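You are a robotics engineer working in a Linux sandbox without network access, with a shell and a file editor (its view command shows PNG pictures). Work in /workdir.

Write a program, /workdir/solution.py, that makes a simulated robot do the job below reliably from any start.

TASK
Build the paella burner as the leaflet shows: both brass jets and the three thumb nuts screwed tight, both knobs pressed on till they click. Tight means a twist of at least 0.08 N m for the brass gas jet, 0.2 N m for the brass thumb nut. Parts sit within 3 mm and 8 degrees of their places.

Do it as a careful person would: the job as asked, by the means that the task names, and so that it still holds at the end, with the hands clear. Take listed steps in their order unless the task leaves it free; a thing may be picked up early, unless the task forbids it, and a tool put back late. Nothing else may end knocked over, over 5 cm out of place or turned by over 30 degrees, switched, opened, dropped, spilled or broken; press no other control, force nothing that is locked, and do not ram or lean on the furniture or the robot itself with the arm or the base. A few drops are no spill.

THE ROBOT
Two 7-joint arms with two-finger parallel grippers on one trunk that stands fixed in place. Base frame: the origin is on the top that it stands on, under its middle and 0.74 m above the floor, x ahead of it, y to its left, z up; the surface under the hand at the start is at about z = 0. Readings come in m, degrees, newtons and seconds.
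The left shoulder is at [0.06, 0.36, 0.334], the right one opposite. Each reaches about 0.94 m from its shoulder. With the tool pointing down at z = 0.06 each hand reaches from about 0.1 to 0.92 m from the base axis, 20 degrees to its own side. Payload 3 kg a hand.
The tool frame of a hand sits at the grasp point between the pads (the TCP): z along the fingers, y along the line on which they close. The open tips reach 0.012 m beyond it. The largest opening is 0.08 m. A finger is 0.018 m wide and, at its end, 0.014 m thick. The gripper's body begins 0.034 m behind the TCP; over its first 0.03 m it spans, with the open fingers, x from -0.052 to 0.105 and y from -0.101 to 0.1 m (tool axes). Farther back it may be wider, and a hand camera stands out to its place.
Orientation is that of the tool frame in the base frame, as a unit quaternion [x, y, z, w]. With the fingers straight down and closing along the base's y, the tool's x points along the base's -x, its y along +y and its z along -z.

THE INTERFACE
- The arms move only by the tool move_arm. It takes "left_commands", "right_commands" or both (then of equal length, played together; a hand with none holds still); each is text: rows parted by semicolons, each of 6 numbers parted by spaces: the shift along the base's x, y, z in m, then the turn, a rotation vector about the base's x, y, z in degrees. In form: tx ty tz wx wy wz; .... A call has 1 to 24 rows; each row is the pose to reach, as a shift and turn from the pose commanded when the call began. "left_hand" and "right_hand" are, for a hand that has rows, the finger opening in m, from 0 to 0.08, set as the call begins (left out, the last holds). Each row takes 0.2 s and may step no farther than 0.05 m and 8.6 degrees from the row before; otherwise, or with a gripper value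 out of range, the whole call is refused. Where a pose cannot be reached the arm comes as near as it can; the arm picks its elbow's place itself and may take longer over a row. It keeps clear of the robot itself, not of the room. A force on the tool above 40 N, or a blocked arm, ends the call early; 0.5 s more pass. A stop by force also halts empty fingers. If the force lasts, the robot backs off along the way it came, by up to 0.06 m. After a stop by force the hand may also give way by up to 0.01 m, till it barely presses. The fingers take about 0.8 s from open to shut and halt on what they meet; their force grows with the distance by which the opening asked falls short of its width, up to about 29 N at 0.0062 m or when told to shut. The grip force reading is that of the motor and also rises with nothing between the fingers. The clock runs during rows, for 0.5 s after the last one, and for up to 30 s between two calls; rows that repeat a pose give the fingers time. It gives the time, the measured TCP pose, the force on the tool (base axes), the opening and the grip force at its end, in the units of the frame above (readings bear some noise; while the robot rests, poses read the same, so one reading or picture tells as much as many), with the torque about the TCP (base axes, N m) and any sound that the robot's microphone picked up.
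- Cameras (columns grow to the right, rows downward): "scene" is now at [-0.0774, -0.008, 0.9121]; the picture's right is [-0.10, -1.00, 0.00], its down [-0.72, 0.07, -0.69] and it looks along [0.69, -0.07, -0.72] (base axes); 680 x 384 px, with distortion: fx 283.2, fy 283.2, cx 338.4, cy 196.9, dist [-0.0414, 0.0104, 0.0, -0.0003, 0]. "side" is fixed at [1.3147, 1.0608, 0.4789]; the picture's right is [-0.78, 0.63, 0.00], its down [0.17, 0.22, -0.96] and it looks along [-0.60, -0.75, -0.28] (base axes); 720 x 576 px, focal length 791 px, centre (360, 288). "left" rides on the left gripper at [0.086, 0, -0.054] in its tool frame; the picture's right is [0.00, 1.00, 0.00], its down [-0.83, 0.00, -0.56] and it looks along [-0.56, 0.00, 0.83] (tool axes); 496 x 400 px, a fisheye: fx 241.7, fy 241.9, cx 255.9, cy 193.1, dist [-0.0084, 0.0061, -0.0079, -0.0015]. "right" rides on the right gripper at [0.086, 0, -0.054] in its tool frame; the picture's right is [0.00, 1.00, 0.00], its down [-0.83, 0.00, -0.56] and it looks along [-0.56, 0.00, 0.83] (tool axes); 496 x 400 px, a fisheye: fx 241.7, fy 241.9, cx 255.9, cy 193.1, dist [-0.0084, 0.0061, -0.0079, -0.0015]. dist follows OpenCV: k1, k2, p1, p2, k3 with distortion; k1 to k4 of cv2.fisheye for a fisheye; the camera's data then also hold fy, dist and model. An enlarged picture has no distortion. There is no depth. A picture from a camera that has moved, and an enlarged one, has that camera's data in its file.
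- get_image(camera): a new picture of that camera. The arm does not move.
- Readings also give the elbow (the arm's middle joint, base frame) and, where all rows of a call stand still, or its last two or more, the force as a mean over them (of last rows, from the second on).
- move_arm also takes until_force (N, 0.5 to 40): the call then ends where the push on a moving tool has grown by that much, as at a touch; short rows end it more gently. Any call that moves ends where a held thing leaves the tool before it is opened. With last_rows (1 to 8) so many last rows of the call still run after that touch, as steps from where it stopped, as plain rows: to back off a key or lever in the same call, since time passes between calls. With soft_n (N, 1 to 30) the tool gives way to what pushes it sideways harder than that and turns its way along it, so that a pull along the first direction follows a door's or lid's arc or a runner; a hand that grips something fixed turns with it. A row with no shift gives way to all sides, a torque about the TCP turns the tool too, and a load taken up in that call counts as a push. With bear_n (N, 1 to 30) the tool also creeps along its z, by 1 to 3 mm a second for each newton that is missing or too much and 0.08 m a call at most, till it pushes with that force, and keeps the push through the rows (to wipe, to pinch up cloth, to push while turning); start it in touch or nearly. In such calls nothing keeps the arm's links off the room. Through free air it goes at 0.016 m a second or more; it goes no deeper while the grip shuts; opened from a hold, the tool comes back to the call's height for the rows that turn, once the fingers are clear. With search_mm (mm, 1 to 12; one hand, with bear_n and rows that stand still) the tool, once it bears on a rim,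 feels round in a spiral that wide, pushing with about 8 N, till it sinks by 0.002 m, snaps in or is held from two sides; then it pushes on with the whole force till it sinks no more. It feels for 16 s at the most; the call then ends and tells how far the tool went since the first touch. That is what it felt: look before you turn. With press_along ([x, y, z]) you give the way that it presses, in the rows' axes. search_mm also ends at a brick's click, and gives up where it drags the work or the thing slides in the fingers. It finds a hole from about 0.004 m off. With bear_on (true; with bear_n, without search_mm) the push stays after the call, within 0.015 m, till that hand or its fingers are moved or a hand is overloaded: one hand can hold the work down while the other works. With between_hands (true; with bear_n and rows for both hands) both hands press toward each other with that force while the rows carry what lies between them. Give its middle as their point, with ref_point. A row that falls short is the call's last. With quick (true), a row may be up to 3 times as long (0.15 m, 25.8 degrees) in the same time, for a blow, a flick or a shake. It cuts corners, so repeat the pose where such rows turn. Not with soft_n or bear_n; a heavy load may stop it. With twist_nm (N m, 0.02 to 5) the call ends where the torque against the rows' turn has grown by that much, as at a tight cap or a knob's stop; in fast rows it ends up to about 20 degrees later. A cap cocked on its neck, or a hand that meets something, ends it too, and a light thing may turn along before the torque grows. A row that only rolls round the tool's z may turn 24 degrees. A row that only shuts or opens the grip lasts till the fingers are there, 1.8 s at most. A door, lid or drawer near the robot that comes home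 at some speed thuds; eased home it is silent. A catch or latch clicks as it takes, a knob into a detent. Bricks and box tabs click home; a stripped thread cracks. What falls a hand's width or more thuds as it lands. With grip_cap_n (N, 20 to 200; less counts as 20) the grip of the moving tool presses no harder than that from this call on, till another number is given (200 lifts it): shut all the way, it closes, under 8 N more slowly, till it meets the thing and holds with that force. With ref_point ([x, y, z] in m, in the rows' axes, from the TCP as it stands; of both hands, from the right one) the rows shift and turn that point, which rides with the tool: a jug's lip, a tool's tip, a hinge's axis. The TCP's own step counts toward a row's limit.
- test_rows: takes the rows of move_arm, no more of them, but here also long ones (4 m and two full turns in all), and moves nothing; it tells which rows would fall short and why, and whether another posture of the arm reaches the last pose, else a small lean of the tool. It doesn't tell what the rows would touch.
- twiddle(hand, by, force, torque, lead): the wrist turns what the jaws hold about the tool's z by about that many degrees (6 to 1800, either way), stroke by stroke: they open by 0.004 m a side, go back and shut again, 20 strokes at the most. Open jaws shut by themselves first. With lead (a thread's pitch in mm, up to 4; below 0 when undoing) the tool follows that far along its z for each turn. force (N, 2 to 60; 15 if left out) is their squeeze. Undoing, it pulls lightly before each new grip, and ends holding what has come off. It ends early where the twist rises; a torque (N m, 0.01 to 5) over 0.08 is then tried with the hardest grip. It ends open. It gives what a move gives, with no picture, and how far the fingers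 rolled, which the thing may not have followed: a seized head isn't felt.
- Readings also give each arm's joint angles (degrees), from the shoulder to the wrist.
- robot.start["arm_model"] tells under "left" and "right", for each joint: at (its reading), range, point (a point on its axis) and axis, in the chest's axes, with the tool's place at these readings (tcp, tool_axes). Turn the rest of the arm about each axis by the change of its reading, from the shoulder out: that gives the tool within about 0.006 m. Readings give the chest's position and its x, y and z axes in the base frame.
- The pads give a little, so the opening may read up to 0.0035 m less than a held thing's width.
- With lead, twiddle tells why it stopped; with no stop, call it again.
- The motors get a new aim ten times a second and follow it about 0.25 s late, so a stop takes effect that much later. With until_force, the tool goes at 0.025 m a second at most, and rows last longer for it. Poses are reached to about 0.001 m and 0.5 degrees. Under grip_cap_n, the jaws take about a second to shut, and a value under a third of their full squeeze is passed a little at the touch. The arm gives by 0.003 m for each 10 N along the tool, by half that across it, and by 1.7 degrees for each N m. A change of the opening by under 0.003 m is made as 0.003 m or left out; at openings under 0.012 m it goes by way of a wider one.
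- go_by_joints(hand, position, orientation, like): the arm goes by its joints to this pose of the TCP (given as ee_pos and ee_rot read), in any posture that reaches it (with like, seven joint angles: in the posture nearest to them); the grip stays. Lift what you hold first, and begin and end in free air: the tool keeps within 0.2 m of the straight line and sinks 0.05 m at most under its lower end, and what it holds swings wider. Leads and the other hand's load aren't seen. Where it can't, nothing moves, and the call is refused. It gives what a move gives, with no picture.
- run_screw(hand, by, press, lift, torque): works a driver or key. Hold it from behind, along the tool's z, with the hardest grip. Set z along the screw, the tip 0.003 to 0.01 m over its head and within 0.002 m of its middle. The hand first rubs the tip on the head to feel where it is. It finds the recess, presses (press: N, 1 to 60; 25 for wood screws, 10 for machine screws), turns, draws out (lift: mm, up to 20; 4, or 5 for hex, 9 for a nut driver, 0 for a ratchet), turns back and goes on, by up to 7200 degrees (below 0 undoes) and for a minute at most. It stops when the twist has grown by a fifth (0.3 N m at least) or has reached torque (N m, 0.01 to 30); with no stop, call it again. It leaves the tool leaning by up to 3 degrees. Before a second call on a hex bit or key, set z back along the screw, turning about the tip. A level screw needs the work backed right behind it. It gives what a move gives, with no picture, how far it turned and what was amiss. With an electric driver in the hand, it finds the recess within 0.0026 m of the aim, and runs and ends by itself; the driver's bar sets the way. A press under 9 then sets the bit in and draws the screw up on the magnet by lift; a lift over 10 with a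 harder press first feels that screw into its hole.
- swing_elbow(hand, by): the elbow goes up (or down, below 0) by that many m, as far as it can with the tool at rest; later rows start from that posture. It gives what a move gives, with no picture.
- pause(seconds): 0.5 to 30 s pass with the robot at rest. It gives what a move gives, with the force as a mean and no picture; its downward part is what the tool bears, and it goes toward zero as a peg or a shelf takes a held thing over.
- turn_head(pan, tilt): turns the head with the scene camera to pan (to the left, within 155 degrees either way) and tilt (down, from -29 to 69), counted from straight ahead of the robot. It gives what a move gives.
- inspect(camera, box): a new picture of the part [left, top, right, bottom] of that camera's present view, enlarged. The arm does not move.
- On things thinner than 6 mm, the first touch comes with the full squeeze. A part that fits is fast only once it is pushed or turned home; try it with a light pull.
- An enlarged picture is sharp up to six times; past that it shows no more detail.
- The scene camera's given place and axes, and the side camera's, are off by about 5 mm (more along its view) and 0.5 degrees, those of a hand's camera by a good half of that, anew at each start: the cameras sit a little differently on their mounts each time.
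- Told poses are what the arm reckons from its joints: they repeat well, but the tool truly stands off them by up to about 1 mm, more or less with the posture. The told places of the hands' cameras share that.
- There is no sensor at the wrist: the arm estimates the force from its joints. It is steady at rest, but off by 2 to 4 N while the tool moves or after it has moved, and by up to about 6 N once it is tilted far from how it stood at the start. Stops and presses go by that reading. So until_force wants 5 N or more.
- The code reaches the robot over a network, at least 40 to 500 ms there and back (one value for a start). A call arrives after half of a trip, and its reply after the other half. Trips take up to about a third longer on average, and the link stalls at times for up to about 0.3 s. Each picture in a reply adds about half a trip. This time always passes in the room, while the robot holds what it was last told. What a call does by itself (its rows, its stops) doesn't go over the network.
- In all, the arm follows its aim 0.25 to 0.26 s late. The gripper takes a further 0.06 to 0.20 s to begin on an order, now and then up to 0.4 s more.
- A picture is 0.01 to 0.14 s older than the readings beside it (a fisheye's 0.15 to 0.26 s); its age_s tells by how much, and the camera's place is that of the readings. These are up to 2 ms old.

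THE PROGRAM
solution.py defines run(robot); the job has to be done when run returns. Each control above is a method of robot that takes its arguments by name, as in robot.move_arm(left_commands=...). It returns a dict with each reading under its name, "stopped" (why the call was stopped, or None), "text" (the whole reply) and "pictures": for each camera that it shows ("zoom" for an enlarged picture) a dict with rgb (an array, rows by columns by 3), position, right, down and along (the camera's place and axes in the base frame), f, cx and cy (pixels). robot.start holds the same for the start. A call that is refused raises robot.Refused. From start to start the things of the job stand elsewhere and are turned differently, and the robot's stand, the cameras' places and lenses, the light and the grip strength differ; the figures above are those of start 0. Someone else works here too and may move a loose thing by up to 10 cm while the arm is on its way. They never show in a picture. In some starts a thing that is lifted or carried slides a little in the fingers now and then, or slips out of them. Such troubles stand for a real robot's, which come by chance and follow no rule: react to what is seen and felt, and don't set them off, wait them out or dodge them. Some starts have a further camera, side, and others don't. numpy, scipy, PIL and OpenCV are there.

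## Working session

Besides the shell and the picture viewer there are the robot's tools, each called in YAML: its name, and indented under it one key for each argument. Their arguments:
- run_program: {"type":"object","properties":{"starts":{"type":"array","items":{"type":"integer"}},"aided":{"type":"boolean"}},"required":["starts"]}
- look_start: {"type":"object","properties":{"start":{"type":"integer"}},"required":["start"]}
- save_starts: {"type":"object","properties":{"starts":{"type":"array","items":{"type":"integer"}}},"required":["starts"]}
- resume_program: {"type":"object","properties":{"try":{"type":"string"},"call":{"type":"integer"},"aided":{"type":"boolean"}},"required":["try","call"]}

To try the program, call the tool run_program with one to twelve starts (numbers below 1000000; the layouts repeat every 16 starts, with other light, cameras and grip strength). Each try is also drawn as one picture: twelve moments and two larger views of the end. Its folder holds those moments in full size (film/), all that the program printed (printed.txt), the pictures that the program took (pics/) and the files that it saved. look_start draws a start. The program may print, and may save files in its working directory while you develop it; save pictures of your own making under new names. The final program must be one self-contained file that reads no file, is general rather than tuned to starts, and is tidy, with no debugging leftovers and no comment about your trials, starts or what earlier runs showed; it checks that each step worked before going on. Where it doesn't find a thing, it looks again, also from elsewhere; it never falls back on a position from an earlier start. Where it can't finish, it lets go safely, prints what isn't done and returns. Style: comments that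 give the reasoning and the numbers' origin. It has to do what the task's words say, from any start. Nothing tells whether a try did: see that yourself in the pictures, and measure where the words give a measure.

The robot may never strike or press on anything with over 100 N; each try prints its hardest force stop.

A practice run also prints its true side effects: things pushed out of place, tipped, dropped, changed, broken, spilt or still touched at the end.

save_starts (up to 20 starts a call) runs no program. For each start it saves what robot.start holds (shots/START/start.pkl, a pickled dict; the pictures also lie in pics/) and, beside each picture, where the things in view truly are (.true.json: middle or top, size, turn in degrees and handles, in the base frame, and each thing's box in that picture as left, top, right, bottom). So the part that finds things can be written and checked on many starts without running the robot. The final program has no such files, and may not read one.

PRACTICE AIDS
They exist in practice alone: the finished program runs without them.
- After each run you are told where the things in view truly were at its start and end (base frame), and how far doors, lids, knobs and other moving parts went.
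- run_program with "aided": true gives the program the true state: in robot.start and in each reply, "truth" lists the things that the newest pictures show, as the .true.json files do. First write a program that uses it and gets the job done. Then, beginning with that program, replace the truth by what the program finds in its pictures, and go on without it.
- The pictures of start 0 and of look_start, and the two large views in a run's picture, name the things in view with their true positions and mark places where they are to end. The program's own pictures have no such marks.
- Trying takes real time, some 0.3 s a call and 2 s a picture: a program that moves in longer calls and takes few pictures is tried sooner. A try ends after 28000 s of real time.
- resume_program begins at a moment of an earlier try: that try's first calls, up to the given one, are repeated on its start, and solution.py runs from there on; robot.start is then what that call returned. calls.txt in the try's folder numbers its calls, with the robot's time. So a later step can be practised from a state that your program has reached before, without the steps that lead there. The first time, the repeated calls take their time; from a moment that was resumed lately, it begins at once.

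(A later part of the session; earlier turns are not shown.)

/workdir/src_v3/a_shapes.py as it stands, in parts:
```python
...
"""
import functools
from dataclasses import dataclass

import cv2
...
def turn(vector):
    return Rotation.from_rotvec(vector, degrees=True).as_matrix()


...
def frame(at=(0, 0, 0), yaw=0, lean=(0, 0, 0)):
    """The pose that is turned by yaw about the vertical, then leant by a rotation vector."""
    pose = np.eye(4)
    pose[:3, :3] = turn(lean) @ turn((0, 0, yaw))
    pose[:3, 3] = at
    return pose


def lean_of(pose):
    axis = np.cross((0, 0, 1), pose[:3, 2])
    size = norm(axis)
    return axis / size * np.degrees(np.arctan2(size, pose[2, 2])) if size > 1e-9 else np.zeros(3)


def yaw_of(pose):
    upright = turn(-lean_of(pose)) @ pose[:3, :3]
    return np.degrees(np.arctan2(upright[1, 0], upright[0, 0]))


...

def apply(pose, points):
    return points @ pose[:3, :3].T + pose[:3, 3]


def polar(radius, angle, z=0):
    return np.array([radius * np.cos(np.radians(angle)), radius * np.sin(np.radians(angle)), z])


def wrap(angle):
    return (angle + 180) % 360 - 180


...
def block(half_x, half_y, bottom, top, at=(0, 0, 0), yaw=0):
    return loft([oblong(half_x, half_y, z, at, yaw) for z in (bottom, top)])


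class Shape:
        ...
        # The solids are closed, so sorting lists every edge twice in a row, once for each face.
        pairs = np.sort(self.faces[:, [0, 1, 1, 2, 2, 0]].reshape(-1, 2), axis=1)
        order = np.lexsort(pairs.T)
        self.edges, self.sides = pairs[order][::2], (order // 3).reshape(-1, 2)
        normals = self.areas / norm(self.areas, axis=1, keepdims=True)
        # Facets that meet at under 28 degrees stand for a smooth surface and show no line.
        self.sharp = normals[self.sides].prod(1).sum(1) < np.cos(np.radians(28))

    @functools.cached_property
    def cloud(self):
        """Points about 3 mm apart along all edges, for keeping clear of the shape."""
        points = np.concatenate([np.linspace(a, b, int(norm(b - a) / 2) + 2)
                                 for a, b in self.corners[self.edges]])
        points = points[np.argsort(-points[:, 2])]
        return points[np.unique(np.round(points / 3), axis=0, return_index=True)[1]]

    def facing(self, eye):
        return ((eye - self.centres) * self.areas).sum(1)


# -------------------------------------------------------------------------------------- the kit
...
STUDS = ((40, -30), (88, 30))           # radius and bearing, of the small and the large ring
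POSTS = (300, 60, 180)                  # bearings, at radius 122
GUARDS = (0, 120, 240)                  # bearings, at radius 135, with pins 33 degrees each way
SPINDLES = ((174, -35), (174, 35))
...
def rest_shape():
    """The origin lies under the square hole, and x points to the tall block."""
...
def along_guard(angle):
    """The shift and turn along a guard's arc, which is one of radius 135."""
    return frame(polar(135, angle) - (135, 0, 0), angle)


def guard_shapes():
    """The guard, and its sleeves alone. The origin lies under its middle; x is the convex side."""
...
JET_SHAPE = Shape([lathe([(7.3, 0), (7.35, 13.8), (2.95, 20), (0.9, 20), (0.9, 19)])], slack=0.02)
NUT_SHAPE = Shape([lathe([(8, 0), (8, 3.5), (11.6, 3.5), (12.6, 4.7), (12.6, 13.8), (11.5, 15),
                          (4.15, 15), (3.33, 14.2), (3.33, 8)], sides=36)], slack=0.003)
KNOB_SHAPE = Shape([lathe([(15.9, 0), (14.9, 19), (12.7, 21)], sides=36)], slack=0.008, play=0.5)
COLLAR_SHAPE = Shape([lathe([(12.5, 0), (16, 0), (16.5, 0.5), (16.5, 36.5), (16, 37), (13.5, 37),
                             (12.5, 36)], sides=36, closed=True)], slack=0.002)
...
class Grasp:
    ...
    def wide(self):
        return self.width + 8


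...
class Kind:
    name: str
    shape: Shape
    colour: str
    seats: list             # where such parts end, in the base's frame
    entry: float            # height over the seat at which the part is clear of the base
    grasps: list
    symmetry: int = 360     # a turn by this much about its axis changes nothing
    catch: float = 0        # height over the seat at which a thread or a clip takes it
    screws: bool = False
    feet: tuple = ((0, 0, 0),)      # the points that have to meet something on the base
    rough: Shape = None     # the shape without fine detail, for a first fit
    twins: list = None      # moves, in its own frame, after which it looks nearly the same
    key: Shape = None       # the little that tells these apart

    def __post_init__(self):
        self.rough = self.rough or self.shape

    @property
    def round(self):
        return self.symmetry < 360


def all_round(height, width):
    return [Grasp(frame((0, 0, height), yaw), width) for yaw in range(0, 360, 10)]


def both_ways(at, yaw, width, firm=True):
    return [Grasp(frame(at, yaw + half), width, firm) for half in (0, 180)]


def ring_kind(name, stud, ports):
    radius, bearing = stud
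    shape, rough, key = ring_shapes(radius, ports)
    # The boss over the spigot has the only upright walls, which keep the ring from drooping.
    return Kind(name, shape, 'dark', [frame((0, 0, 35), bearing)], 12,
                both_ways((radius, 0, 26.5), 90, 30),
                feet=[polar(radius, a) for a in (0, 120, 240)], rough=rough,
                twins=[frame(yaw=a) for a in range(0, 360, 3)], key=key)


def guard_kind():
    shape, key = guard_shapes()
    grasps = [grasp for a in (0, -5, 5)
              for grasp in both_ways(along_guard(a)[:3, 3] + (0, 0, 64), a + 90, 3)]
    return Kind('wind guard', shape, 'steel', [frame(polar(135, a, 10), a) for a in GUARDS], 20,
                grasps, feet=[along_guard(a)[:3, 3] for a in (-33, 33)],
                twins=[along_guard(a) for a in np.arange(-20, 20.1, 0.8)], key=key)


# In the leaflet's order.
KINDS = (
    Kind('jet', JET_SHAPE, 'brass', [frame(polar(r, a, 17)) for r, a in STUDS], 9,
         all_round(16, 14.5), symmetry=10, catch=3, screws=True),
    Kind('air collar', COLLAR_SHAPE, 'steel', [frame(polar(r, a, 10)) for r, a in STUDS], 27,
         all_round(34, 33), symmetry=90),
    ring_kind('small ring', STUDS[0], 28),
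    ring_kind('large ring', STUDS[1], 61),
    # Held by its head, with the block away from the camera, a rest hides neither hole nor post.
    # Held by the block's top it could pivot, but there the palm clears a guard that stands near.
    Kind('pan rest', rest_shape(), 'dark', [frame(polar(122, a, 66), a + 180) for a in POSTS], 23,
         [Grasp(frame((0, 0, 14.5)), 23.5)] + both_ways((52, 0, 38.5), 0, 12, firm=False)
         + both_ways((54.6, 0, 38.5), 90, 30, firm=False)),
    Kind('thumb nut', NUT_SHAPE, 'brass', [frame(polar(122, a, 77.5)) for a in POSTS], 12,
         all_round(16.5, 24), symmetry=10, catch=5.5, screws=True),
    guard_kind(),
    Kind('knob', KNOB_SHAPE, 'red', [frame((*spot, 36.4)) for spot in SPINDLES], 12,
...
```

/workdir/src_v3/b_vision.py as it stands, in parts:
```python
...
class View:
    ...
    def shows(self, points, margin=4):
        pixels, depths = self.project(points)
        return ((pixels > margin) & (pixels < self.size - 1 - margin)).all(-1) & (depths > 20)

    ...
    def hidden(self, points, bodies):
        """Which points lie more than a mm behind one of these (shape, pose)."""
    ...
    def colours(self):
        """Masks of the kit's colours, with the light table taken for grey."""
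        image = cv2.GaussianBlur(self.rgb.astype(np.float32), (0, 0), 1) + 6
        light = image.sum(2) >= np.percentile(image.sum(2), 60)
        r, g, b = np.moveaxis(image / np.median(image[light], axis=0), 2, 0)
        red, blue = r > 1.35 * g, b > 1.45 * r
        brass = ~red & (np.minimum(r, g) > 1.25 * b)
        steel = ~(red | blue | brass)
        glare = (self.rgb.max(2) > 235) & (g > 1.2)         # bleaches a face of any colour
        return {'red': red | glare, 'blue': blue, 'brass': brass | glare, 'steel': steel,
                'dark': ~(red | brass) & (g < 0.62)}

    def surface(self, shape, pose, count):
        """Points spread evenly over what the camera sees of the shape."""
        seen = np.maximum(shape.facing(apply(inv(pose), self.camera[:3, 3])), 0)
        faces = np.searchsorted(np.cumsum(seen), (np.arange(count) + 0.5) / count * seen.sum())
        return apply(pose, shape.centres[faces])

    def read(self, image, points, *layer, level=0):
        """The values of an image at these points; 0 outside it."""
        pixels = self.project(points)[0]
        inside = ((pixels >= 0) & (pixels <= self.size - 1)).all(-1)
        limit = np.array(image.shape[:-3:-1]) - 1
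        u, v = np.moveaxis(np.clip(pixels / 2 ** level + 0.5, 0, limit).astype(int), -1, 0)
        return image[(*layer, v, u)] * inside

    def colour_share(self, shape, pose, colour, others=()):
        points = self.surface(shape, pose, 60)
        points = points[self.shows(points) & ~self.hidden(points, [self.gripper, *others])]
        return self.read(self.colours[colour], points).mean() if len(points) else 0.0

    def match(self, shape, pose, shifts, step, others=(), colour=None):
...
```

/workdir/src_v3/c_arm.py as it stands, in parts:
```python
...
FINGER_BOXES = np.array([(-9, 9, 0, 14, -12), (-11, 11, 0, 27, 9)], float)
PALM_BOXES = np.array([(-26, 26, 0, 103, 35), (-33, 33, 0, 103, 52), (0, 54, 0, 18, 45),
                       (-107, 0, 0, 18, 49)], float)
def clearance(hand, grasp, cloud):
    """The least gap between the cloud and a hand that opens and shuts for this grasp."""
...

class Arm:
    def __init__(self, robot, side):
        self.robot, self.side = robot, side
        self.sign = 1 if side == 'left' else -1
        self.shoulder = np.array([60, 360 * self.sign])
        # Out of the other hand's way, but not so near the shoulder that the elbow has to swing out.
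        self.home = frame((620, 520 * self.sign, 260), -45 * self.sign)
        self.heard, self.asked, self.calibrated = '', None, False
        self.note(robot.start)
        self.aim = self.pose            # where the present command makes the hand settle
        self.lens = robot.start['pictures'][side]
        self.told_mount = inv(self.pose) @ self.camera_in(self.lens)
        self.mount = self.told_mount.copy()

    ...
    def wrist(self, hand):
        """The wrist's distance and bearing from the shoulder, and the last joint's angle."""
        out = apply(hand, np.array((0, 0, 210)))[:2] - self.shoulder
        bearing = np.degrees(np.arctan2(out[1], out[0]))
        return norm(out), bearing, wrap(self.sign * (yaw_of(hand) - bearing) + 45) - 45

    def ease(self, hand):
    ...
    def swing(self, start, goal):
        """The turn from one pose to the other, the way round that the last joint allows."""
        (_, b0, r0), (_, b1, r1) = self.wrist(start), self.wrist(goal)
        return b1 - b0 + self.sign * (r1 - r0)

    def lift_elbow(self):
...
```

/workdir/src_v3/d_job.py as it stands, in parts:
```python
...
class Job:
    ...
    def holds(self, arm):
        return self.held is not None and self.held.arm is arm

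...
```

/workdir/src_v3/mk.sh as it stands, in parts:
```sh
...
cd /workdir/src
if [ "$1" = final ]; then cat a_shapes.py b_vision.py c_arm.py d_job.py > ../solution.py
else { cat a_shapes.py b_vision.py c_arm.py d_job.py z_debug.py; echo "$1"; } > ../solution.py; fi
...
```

```bash
cd /workdir/src; python3 - <<'E'
import re
def sub(path, old, new, count=1):
    s=open(path).read()
    assert s.count(old)>=1, (path, old[:60])
    assert count!=1 or s.count(old)==1, (path, 'many', old[:60])
    open(path,'w').write(s.replace(old,new))

# ---------------- shapes
A='a_shapes.py'
sub(A,'import functools\nfrom dataclasses','import functools\nimport itertools\nfrom dataclasses')
sub(A,'''def apply(pose, points):''','''def backed(hand, distance):
    """The pose drawn back along its own z."""
    return hand @ frame((0, 0, distance))


def apply(pose, points):''')
sub(A,'''        return self.width + 8
''','''        return min(self.width + 8, 80)
''')
sub(A,'''    key: Shape = None       # the little that tells these apart

    def __post_init__(self):
        self.rough = self.rough or self.shape
''','''    key: Shape = None       # the little that tells these apart
    falls: tuple = ()       # the leans at which it can come to rest after a fall
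    holds: tuple = ()       # the grasps for it then

    def __post_init__(self):
        self.rough = self.rough or self.shape
        # The ways in which it can rest on a floor, with its middle over the origin; upright first.
        self.stances = []
        for lean in ((0, 0, 0), *self.falls):
            x, y, _ = turn(lean) @ self.shape.middle
            self.stances.append(frame((-x, -y, -(self.shape.corners @ turn(lean)[2]).min()), 0, lean))
''')
sub(A,'''def ring_kind(name''','''def holds(at, yaw, lean, width):
    """The two grasps of a hand that comes from the side or from below."""
    return [Grasp(frame(at, yaw + half, lean), width, False) for half in (0, 180)]


def rolling(radius, height):
    """A round part on its side is taken near its foot, which leaves its top for the other hand."""
    at = (max(14.5 - radius, 5), 0, height)     # the fingertips pass its axis, short of the floor
    return {'falls': [(0, -90, 0)],
            'holds': holds(at, 0, (0, 90, 0), 2 * radius) + holds(at, 0, (0, 112, 0), 2 * radius)}


def ring_kind(name''')
sub(A,'''def guard_kind():
    shape, key = guard_shapes()
    grasps = [grasp for a in (0, -5, 5)
              for grasp in both_ways(along_guard(a)[:3, 3] + (0, 0, 64), a + 90, 3)]
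    return Kind('wind guard', shape, 'steel', [frame(polar(135, a, 10), a) for a in GUARDS], 20,
                grasps, feet=[along_guard(a)[:3, 3] for a in (-33, 33)],
                twins=[along_guard(a) for a in np.arange(-20, 20.1, 0.8)], key=key)
''','''def rest_kind():
    # Held by its head, with the block away from the camera, a rest hides neither hole nor post.
    # Held by the block's top it could pivot, but there the palm clears a guard that stands near.
    grasps = ([Grasp(frame((0, 0, 14.5)), 23.5)] + both_ways((52, 0, 38.5), 0, 12, firm=False)
              + both_ways((54.6, 0, 38.5), 90, 30, firm=False))
    # On its side it is taken by the head, and upside down, where it slants, by the block.
    fallen = holds((50, 0, -2), 0, (0, 155, 0), 12)
    for side in (-1, 1):
        fallen += holds((-2.5, 14 * side, 5.8), 0, (-90 * side, 0, 0), 11.6)
        fallen += holds((0, 19 * side, 5.8), 90, (-90 * side, 0, 0), 23.5)
    return Kind('pan rest', rest_shape(), 'dark', [frame(polar(122, a, 66), a + 180) for a in POSTS],
                23, grasps, falls=[(90, 9, 0), (-90, 9, 0), (0, -155, 0)], holds=fallen)


def guard_kind():
    shape, key = guard_shapes()
    grasps = [grasp for a in (0, -5, 5, -12, 12) for grasp in
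              both_ways(along_guard(a)[:3, 3] + (0, 0, 64), a + 90, 3, firm=abs(a) < 10)]
    # Lying on either face it is taken from edge to edge, near one end and leaning toward that end,
    # so that the other hand finds room along the top edge.
    fallen = holds((0, 0, 6), 90, (180, 0, 0), 3)
    for face, end, splay in itertools.product((-1, 1), (-1, 1), (8, 20)):
        pose = frame(along_guard(22 * end)[:3, 3] + (5 * face, 0, 35), splay * face * end)
        fallen += [Grasp(pose @ hold.pose, 70, False)
                   for hold in holds((0, 0, 0), 90, (0, 90 * face, 0), 70)]
    return Kind('wind guard', shape, 'steel', [frame(polar(135, a, 10), a) for a in GUARDS], 20,
                grasps, feet=[along_guard(a)[:3, 3] for a in (-33, 33)],
                twins=[along_guard(a) for a in np.arange(-20, 20.1, 0.8)], key=key,
                falls=[(0, -100, 0), (0, 90, 0), (0, 180, 0)], holds=fallen)
''')
s=open(A).read()
i=s.index("# In the leaflet's order.")
s=s[:i]+'''# In the leaflet's order.
KINDS = (
    Kind('jet', JET_SHAPE, 'brass', [frame(polar(r, a, 17)) for r, a in STUDS], 9,
         all_round(16, 14.5), symmetry=10, catch=3, screws=True, **rolling(7.25, -7)),
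    Kind('air collar', COLLAR_SHAPE, 'steel', [frame(polar(r, a, 10)) for r, a in STUDS], 27,
         all_round(34, 33), symmetry=90, **rolling(16.5, 6)),
    ring_kind('small ring', STUDS[0], 28),
    ring_kind('large ring', STUDS[1], 61),
    rest_kind(),
    Kind('thumb nut', NUT_SHAPE, 'brass', [frame(polar(122, a, 77.5)) for a in POSTS], 12,
         all_round(16.5, 24), symmetry=10, catch=5.5, screws=True, **rolling(12, 3)),
    guard_kind(),
    Kind('knob', KNOB_SHAPE, 'red', [frame((*spot, 36.4)) for spot in SPINDLES], 12,
         all_round(18, 30.5), symmetry=10, catch=1.5, **rolling(15.3, 4)),
)
'''
open(A,'w').write(s)

# ---------------- vision
B='b_vision.py'
sub(B,"'dark': ~(red | brass) & (g < 0.62)}","'dark': steel & (g < 0.62)}")
sub(B,'''    def colour_share(self, shape, pose, colour, others=()):
        points = self.surface(shape, pose, 60)
        points = points[self.shows(points) & ~self.hidden(points, [self.gripper, *others])]
        return self.read(self.colours[colour], points).mean() if len(points) else 0.0
''','''    def colour_shares(self, shape, pose, colour, others=()):
        """The share of the shape's near side that is in view, and of that, the share so coloured."""
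        points = self.surface(shape, pose, 60)
        points = points[self.shows(points) & ~self.hidden(points, [self.gripper, *others])]
        return len(points) / 60, self.read(self.colours[colour], points).sum() / max(len(points), 1)
''')

# ---------------- arm
C='c_arm.py'
sub(C,'''class Arm:
''','''@functools.cache
def hand_cloud(width):
    """Points that fill the last 100 mm of a hand as it lets go of a thing that wide."""
    boxes = np.r_[FINGER_BOXES + (0, 0, width / 2, width / 2 + 4, 0), PALM_BOXES]
    half = [np.stack(np.meshgrid(*(np.linspace(a, b, int(b - a) // 5 + 2) for a, b in
                                   (box[:2], box[2:4], (box[4], 88)))), -1).reshape(-1, 3)
            for box in boxes]
    return np.concatenate(half + [points * (1, -1, 1) for points in half])


class Arm:
''')
sub(C,'''        # Out of the other hand's way, but not so near the shoulder that the elbow has to swing out.
        self.home = frame((620, 520 * self.sign, 260), -45 * self.sign)
''','')
sub(C,'''        return norm(out), bearing, wrap(self.sign * (yaw_of(hand) - bearing) + 45) - 45
''','''        # That joint counts from the forearm, which slopes down by about 50 degrees.
        x, y, _ = polar(1, bearing, -1.2) @ hand[:3, :3]
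        return norm(out), bearing, wrap(45 - self.sign * np.degrees(np.arctan2(y, x))) - 45
''')
sub(C,'''        return b1 - b0 + self.sign * (r1 - r0)
''','''        about = b1 - b0 + self.sign * (r1 - r0)
        return about + wrap(yaw_of(goal) - yaw_of(start) - about)
''')
E
cat > /workdir/dev/x3.py <<'E'
exec(open('/workdir/dev/lib.py').read())
for k in KINDS:
    if not k.falls: continue
    print('==',k.name,[ (s[2,:3].round(2).tolist(), round(s[2,3],1)) for s in k.stances[1:]])
    for h in k.holds:
        st=max(k.stances,key=lambda s:(s@h.pose)[2,2]); H=st@h.pose
        low=apply(H,hand_cloud(h.width))[:,2].min()
        gaps=[clearance(g.pose,g,apply(h.pose,hand_cloud(h.width))) for g in k.grasps]
        own=clearance(h.pose,Grasp(h.pose,h.width+2.5),k.shape.cloud)
        print(h.pose[:3,3],'z',h.pose[:3,2],'cam',-h.pose[:3,0],'w',h.width,'lean %.0f low %.1f own %.1f'%(norm(lean_of(H)),low,own),'gaps',np.array(gaps[::9] if k.round else gaps).round(0).astype(int))
E
python3 /workdir/dev/x3.py
```

```text
== jet [([1.0, 0.0, 0.0], np.float64(7.3))]
[ 7.25  0.   -7.  ] z [1. 0. 0.] cam [-0. -0.  1.] w 14.5 lean 0 low 2.6 own 1.2 gaps [2 0 0 0]
[ 7.25  0.   -7.  ] z [1. 0. 0.] cam [ 0. -0. -1.] w 14.5 lean 0 low 2.6 own 1.2 gaps [2 0 2 0]
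[ 7.25  0.   -7.  ] z [ 0.93  0.   -0.37] cam [ 0.37 -0.    0.93] w 14.5 lean 22 low 0.1 own 1.2 gaps [0 0 0 0]
[ 7.25  0.   -7.  ] z [ 0.93  0.   -0.37] cam [-0.37 -0.   -0.93] w 14.5 lean 22 low 0.1 own 1.2 gaps [0 2 0 2]
== air collar [([1.0, 0.0, 0.0], np.float64(16.5))]
[5. 0. 6.] z [1. 0. 0.] cam [-0. -0.  1.] w 33.0 lean 0 low 9.5 own 1.4 gaps [0 0 0 0]
[5. 0. 6.] z [1. 0. 0.] cam [ 0. -0. -1.] w 33.0 lean 0 low 9.5 own 1.4 gaps [19  2 23  2]
[5. 0. 6.] z [ 0.93  0.   -0.37] cam [ 0.37 -0.    0.93] w 33.0 lean 22 low 7.0 own 1.2 gaps [31  0  0  0]
[5. 0. 6.] z [ 0.93  0.   -0.37] cam [-0.37 -0.   -0.93] w 33.0 lean 22 low 7.0 own 1.2 gaps [42 19 44 19]
== pan rest [([-0.1, 1.0, -0.01], np.float64(13.0)), ([-0.1, -1.0, -0.01], np.float64(13.0)), ([0.42, 0.0, -0.91], np.float64(15.5))]
[50.  0. -2.] z [ 0.42  0.   -0.91] cam [ 0.91 -0.    0.42] w 12 lean 0 low 26.4 own 1.4 gaps [ 28 100 100 100 100]
[50.  0. -2.] z [ 0.42  0.   -0.91] cam [-0.91 -0.   -0.42] w 12 lean 0 low 26.4 own 1.4 gaps [ 28 100 100 100 100]
[ -2.5 -14.    5.8] z [ 0. -1.  0.] cam [-1. -0. -0.] w 11.6 lean 6 low 14.1 own 1.2 gaps [ 0  0  0  6 13]
[ -2.5 -14.    5.8] z [ 0. -1.  0.] cam [ 1. -0. -0.] w 11.6 lean 6 low 14.1 own 1.2 gaps [ 0  0  0  6 13]
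[  0.  -19.    5.8] z [ 0. -1.  0.] cam [-0. -0. -1.] w 23.5 lean 6 low 16.9 own 1.2 gaps [ 0 16 16 33 32]
[  0.  -19.    5.8] z [ 0. -1.  0.] cam [0. 0. 1.] w 23.5 lean 6 low 16.9 own 1.2 gaps [ 0  1  1 19 23]
[-2.5 14.   5.8] z [0. 1. 0.] cam [-1. -0. -0.] w 11.6 lean 6 low 14.1 own 1.2 gaps [ 0  0  0 13  6]
[-2.5 14.   5.8] z [0. 1. 0.] cam [ 1. -0.  0.] w 11.6 lean 6 low 14.1 own 1.2 gaps [ 0  0  0 13  6]
[ 0.  19.   5.8] z [0. 1. 0.] cam [-0. -0.  1.] w 23.5 lean 6 low 16.9 own 1.2 gaps [ 0  1  1 23 19]
[ 0.  19.   5.8] z [0. 1. 0.] cam [ 0.  0. -1.] w 23.5 lean 6 low 16.9 own 1.2 gaps [ 0 16 16 32 33]
== thumb nut [([1.0, 0.0, 0.0], np.float64(12.6))]
[5. 0. 3.] z [1. 0. 0.] cam [-0. -0.  1.] w 24 lean 0 low 5.6 own 0.7 gaps [0 0 0 0]
[5. 0. 3.] z [1. 0. 0.] cam [ 0. -0. -1.] w 24 lean 0 low 5.6 own 0.6 gaps [0 0 0 0]
[5. 0. 3.] z [ 0.93  0.   -0.37] cam [ 0.37 -0.    0.93] w 24 lean 22 low 3.1 own 0.7 gaps [0 0 0 0]
[5. 0. 3.] z [ 0.93  0.   -0.37] cam [-0.37 -0.   -0.93] w 24 lean 22 low 3.1 own 0.6 gaps [0 3 0 3]
== wind guard [([0.98, 0.0, -0.17], np.float64(33.6)), ([-1.0, 0.0, 0.0], np.float64(1.6)), ([-0.0, 0.0, -1.0], np.float64(70.0))]
[0. 0. 6.] z [ 0. -0. -1.] cam [-0.  1. -0.] w 3 lean 0 low 52.0 own 0.9 gaps [100 100 100 100 100 100 100 100 100 100]
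[0. 0. 6.] z [ 0. -0. -1.] cam [ 0. -1.  0.] w 3 lean 0 low 52.0 own 0.9 gaps [100 100 100 100 100 100 100 100 100 100]
[-14.83 -50.57  35.  ] z [-0.99 -0.14  0.  ] cam [ 0.14 -0.99 -0.  ] w 70 lean 8 low 3.2 own 1.4 gaps [0 0 0 0 0 0 0 0 3 3]
[-14.83 -50.57  35.  ] z [-0.99 -0.14  0.  ] cam [-0.14  0.99  0.  ] w 70 lean 8 low 3.2 own 1.4 gaps [0 0 0 0 0 0 0 0 3 3]
[-14.83 -50.57  35.  ] z [-0.94 -0.34  0.  ] cam [ 0.34 -0.94 -0.  ] w 70 lean 20 low 2.0 own 1.4 gaps [ 4  4  0  0  9  9  0  0 16 16]
[-14.83 -50.57  35.  ] z [-0.94 -0.34  0.  ] cam [-0.34  0.94  0.  ] w 70 lean 20 low 2.0 own 1.4 gaps [ 4  4  0  0  9  9  0  0 16 16]
[-14.83  50.57  35.  ] z [-0.99  0.14  0.  ] cam [-0.14 -0.99 -0.  ] w 70 lean 8 low 3.2 own 1.6 gaps [0 0 0 0 0 0 3 3 0 0]
[-14.83  50.57  35.  ] z [-0.99  0.14  0.  ] cam [0.14 0.99 0.  ] w 70 lean 8 low 3.2 own 1.6 gaps [0 0 0 0 0 0 3 3 0 0]
[-14.83  50.57  35.  ] z [-0.94  0.34  0.  ] cam [-0.34 -0.94 -0.  ] w 70 lean 20 low 2.0 own 1.6 gaps [ 4  4  9  9  0  0 16 16  0  0]
[-14.83  50.57  35.  ] z [-0.94  0.34  0.  ] cam [0.34 0.94 0.  ] w 70 lean 20 low 2.0 own 1.6 gaps [ 4  4  9  9  0  0 16 16  0  0]
[ -4.83 -50.57  35.  ] z [ 0.99 -0.14  0.  ] cam [-0.14 -0.99  0.  ] w 70 lean 13 low 0.6 own 1.7 gaps [ 0  0  0  0  1  8  0  0  0 12]
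[ -4.83 -50.57  35.  ] z [ 0.99 -0.14  0.  ] cam [ 0.14  0.99 -0.  ] w 70 lean 13 low 0.6 own 1.7 gaps [ 0  0  0  0  1  8  0  0  0 12]
[ -4.83 -50.57  35.  ] z [ 0.94 -0.34  0.  ] cam [-0.34 -0.94  0.  ] w 70 lean 22 low -0.6 own 1.4 gaps [ 1  4  0  0  0  8  0  0  0 20]
[ -4.83 -50.57  35.  ] z [ 0.94 -0.34  0.  ] cam [ 0.34  0.94 -0.  ] w 70 lean 22 low -0.6 own 1.4 gaps [ 1  4  0  0  0  8  0  0  0 20]
[-4.83 50.57 35.  ] z [0.99 0.14 0.  ] cam [ 0.14 -0.99  0.  ] w 70 lean 13 low 0.6 own 1.5 gaps [ 0  0  8  1  0  0 12  0  0  0]
[-4.83 50.57 35.  ] z [0.99 0.14 0.  ] cam [-0.14  0.99 -0.  ] w 70 lean 13 low 0.6 own 1.5 gaps [ 0  0  8  1  0  0 12  0  0  0]
[-4.83 50.57 35.  ] z [0.94 0.34 0.  ] cam [ 0.34 -0.94  0.  ] w 70 lean 22 low -0.6 own 1.6 gaps [ 4  1  8  0  0  0 20  0  0  0]
[-4.83 50.57 35.  ] z [0.94 0.34 0.  ] cam [-0.34  0.94 -0.  ] w 70 lean 22 low -0.6 own 1.6 gaps [ 4  1  8  0  0  0 20  0  0  0]
== knob [([1.0, 0.0, 0.0], np.float64(15.9))]
[5. 0. 4.] z [1. 0. 0.] cam [-0. -0.  1.] w 30.6 lean 0 low 8.9 own 1.4 gaps [0 0 0 0]
[5. 0. 4.] z [1. 0. 0.] cam [ 0. -0. -1.] w 30.6 lean 0 low 8.9 own 1.4 gaps [0 0 0 0]
[5. 0. 4.] z [ 0.93  0.   -0.37] cam [ 0.37 -0.    0.93] w 30.6 lean 22 low 6.4 own 0.7 gaps [0 0 0 0]
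[5. 0. 4.] z [ 0.93  0.   -0.37] cam [-0.37 -0.   -0.93] w 30.6 lean 22 low 6.4 own 0.7 gaps [0 6 0 6]
```

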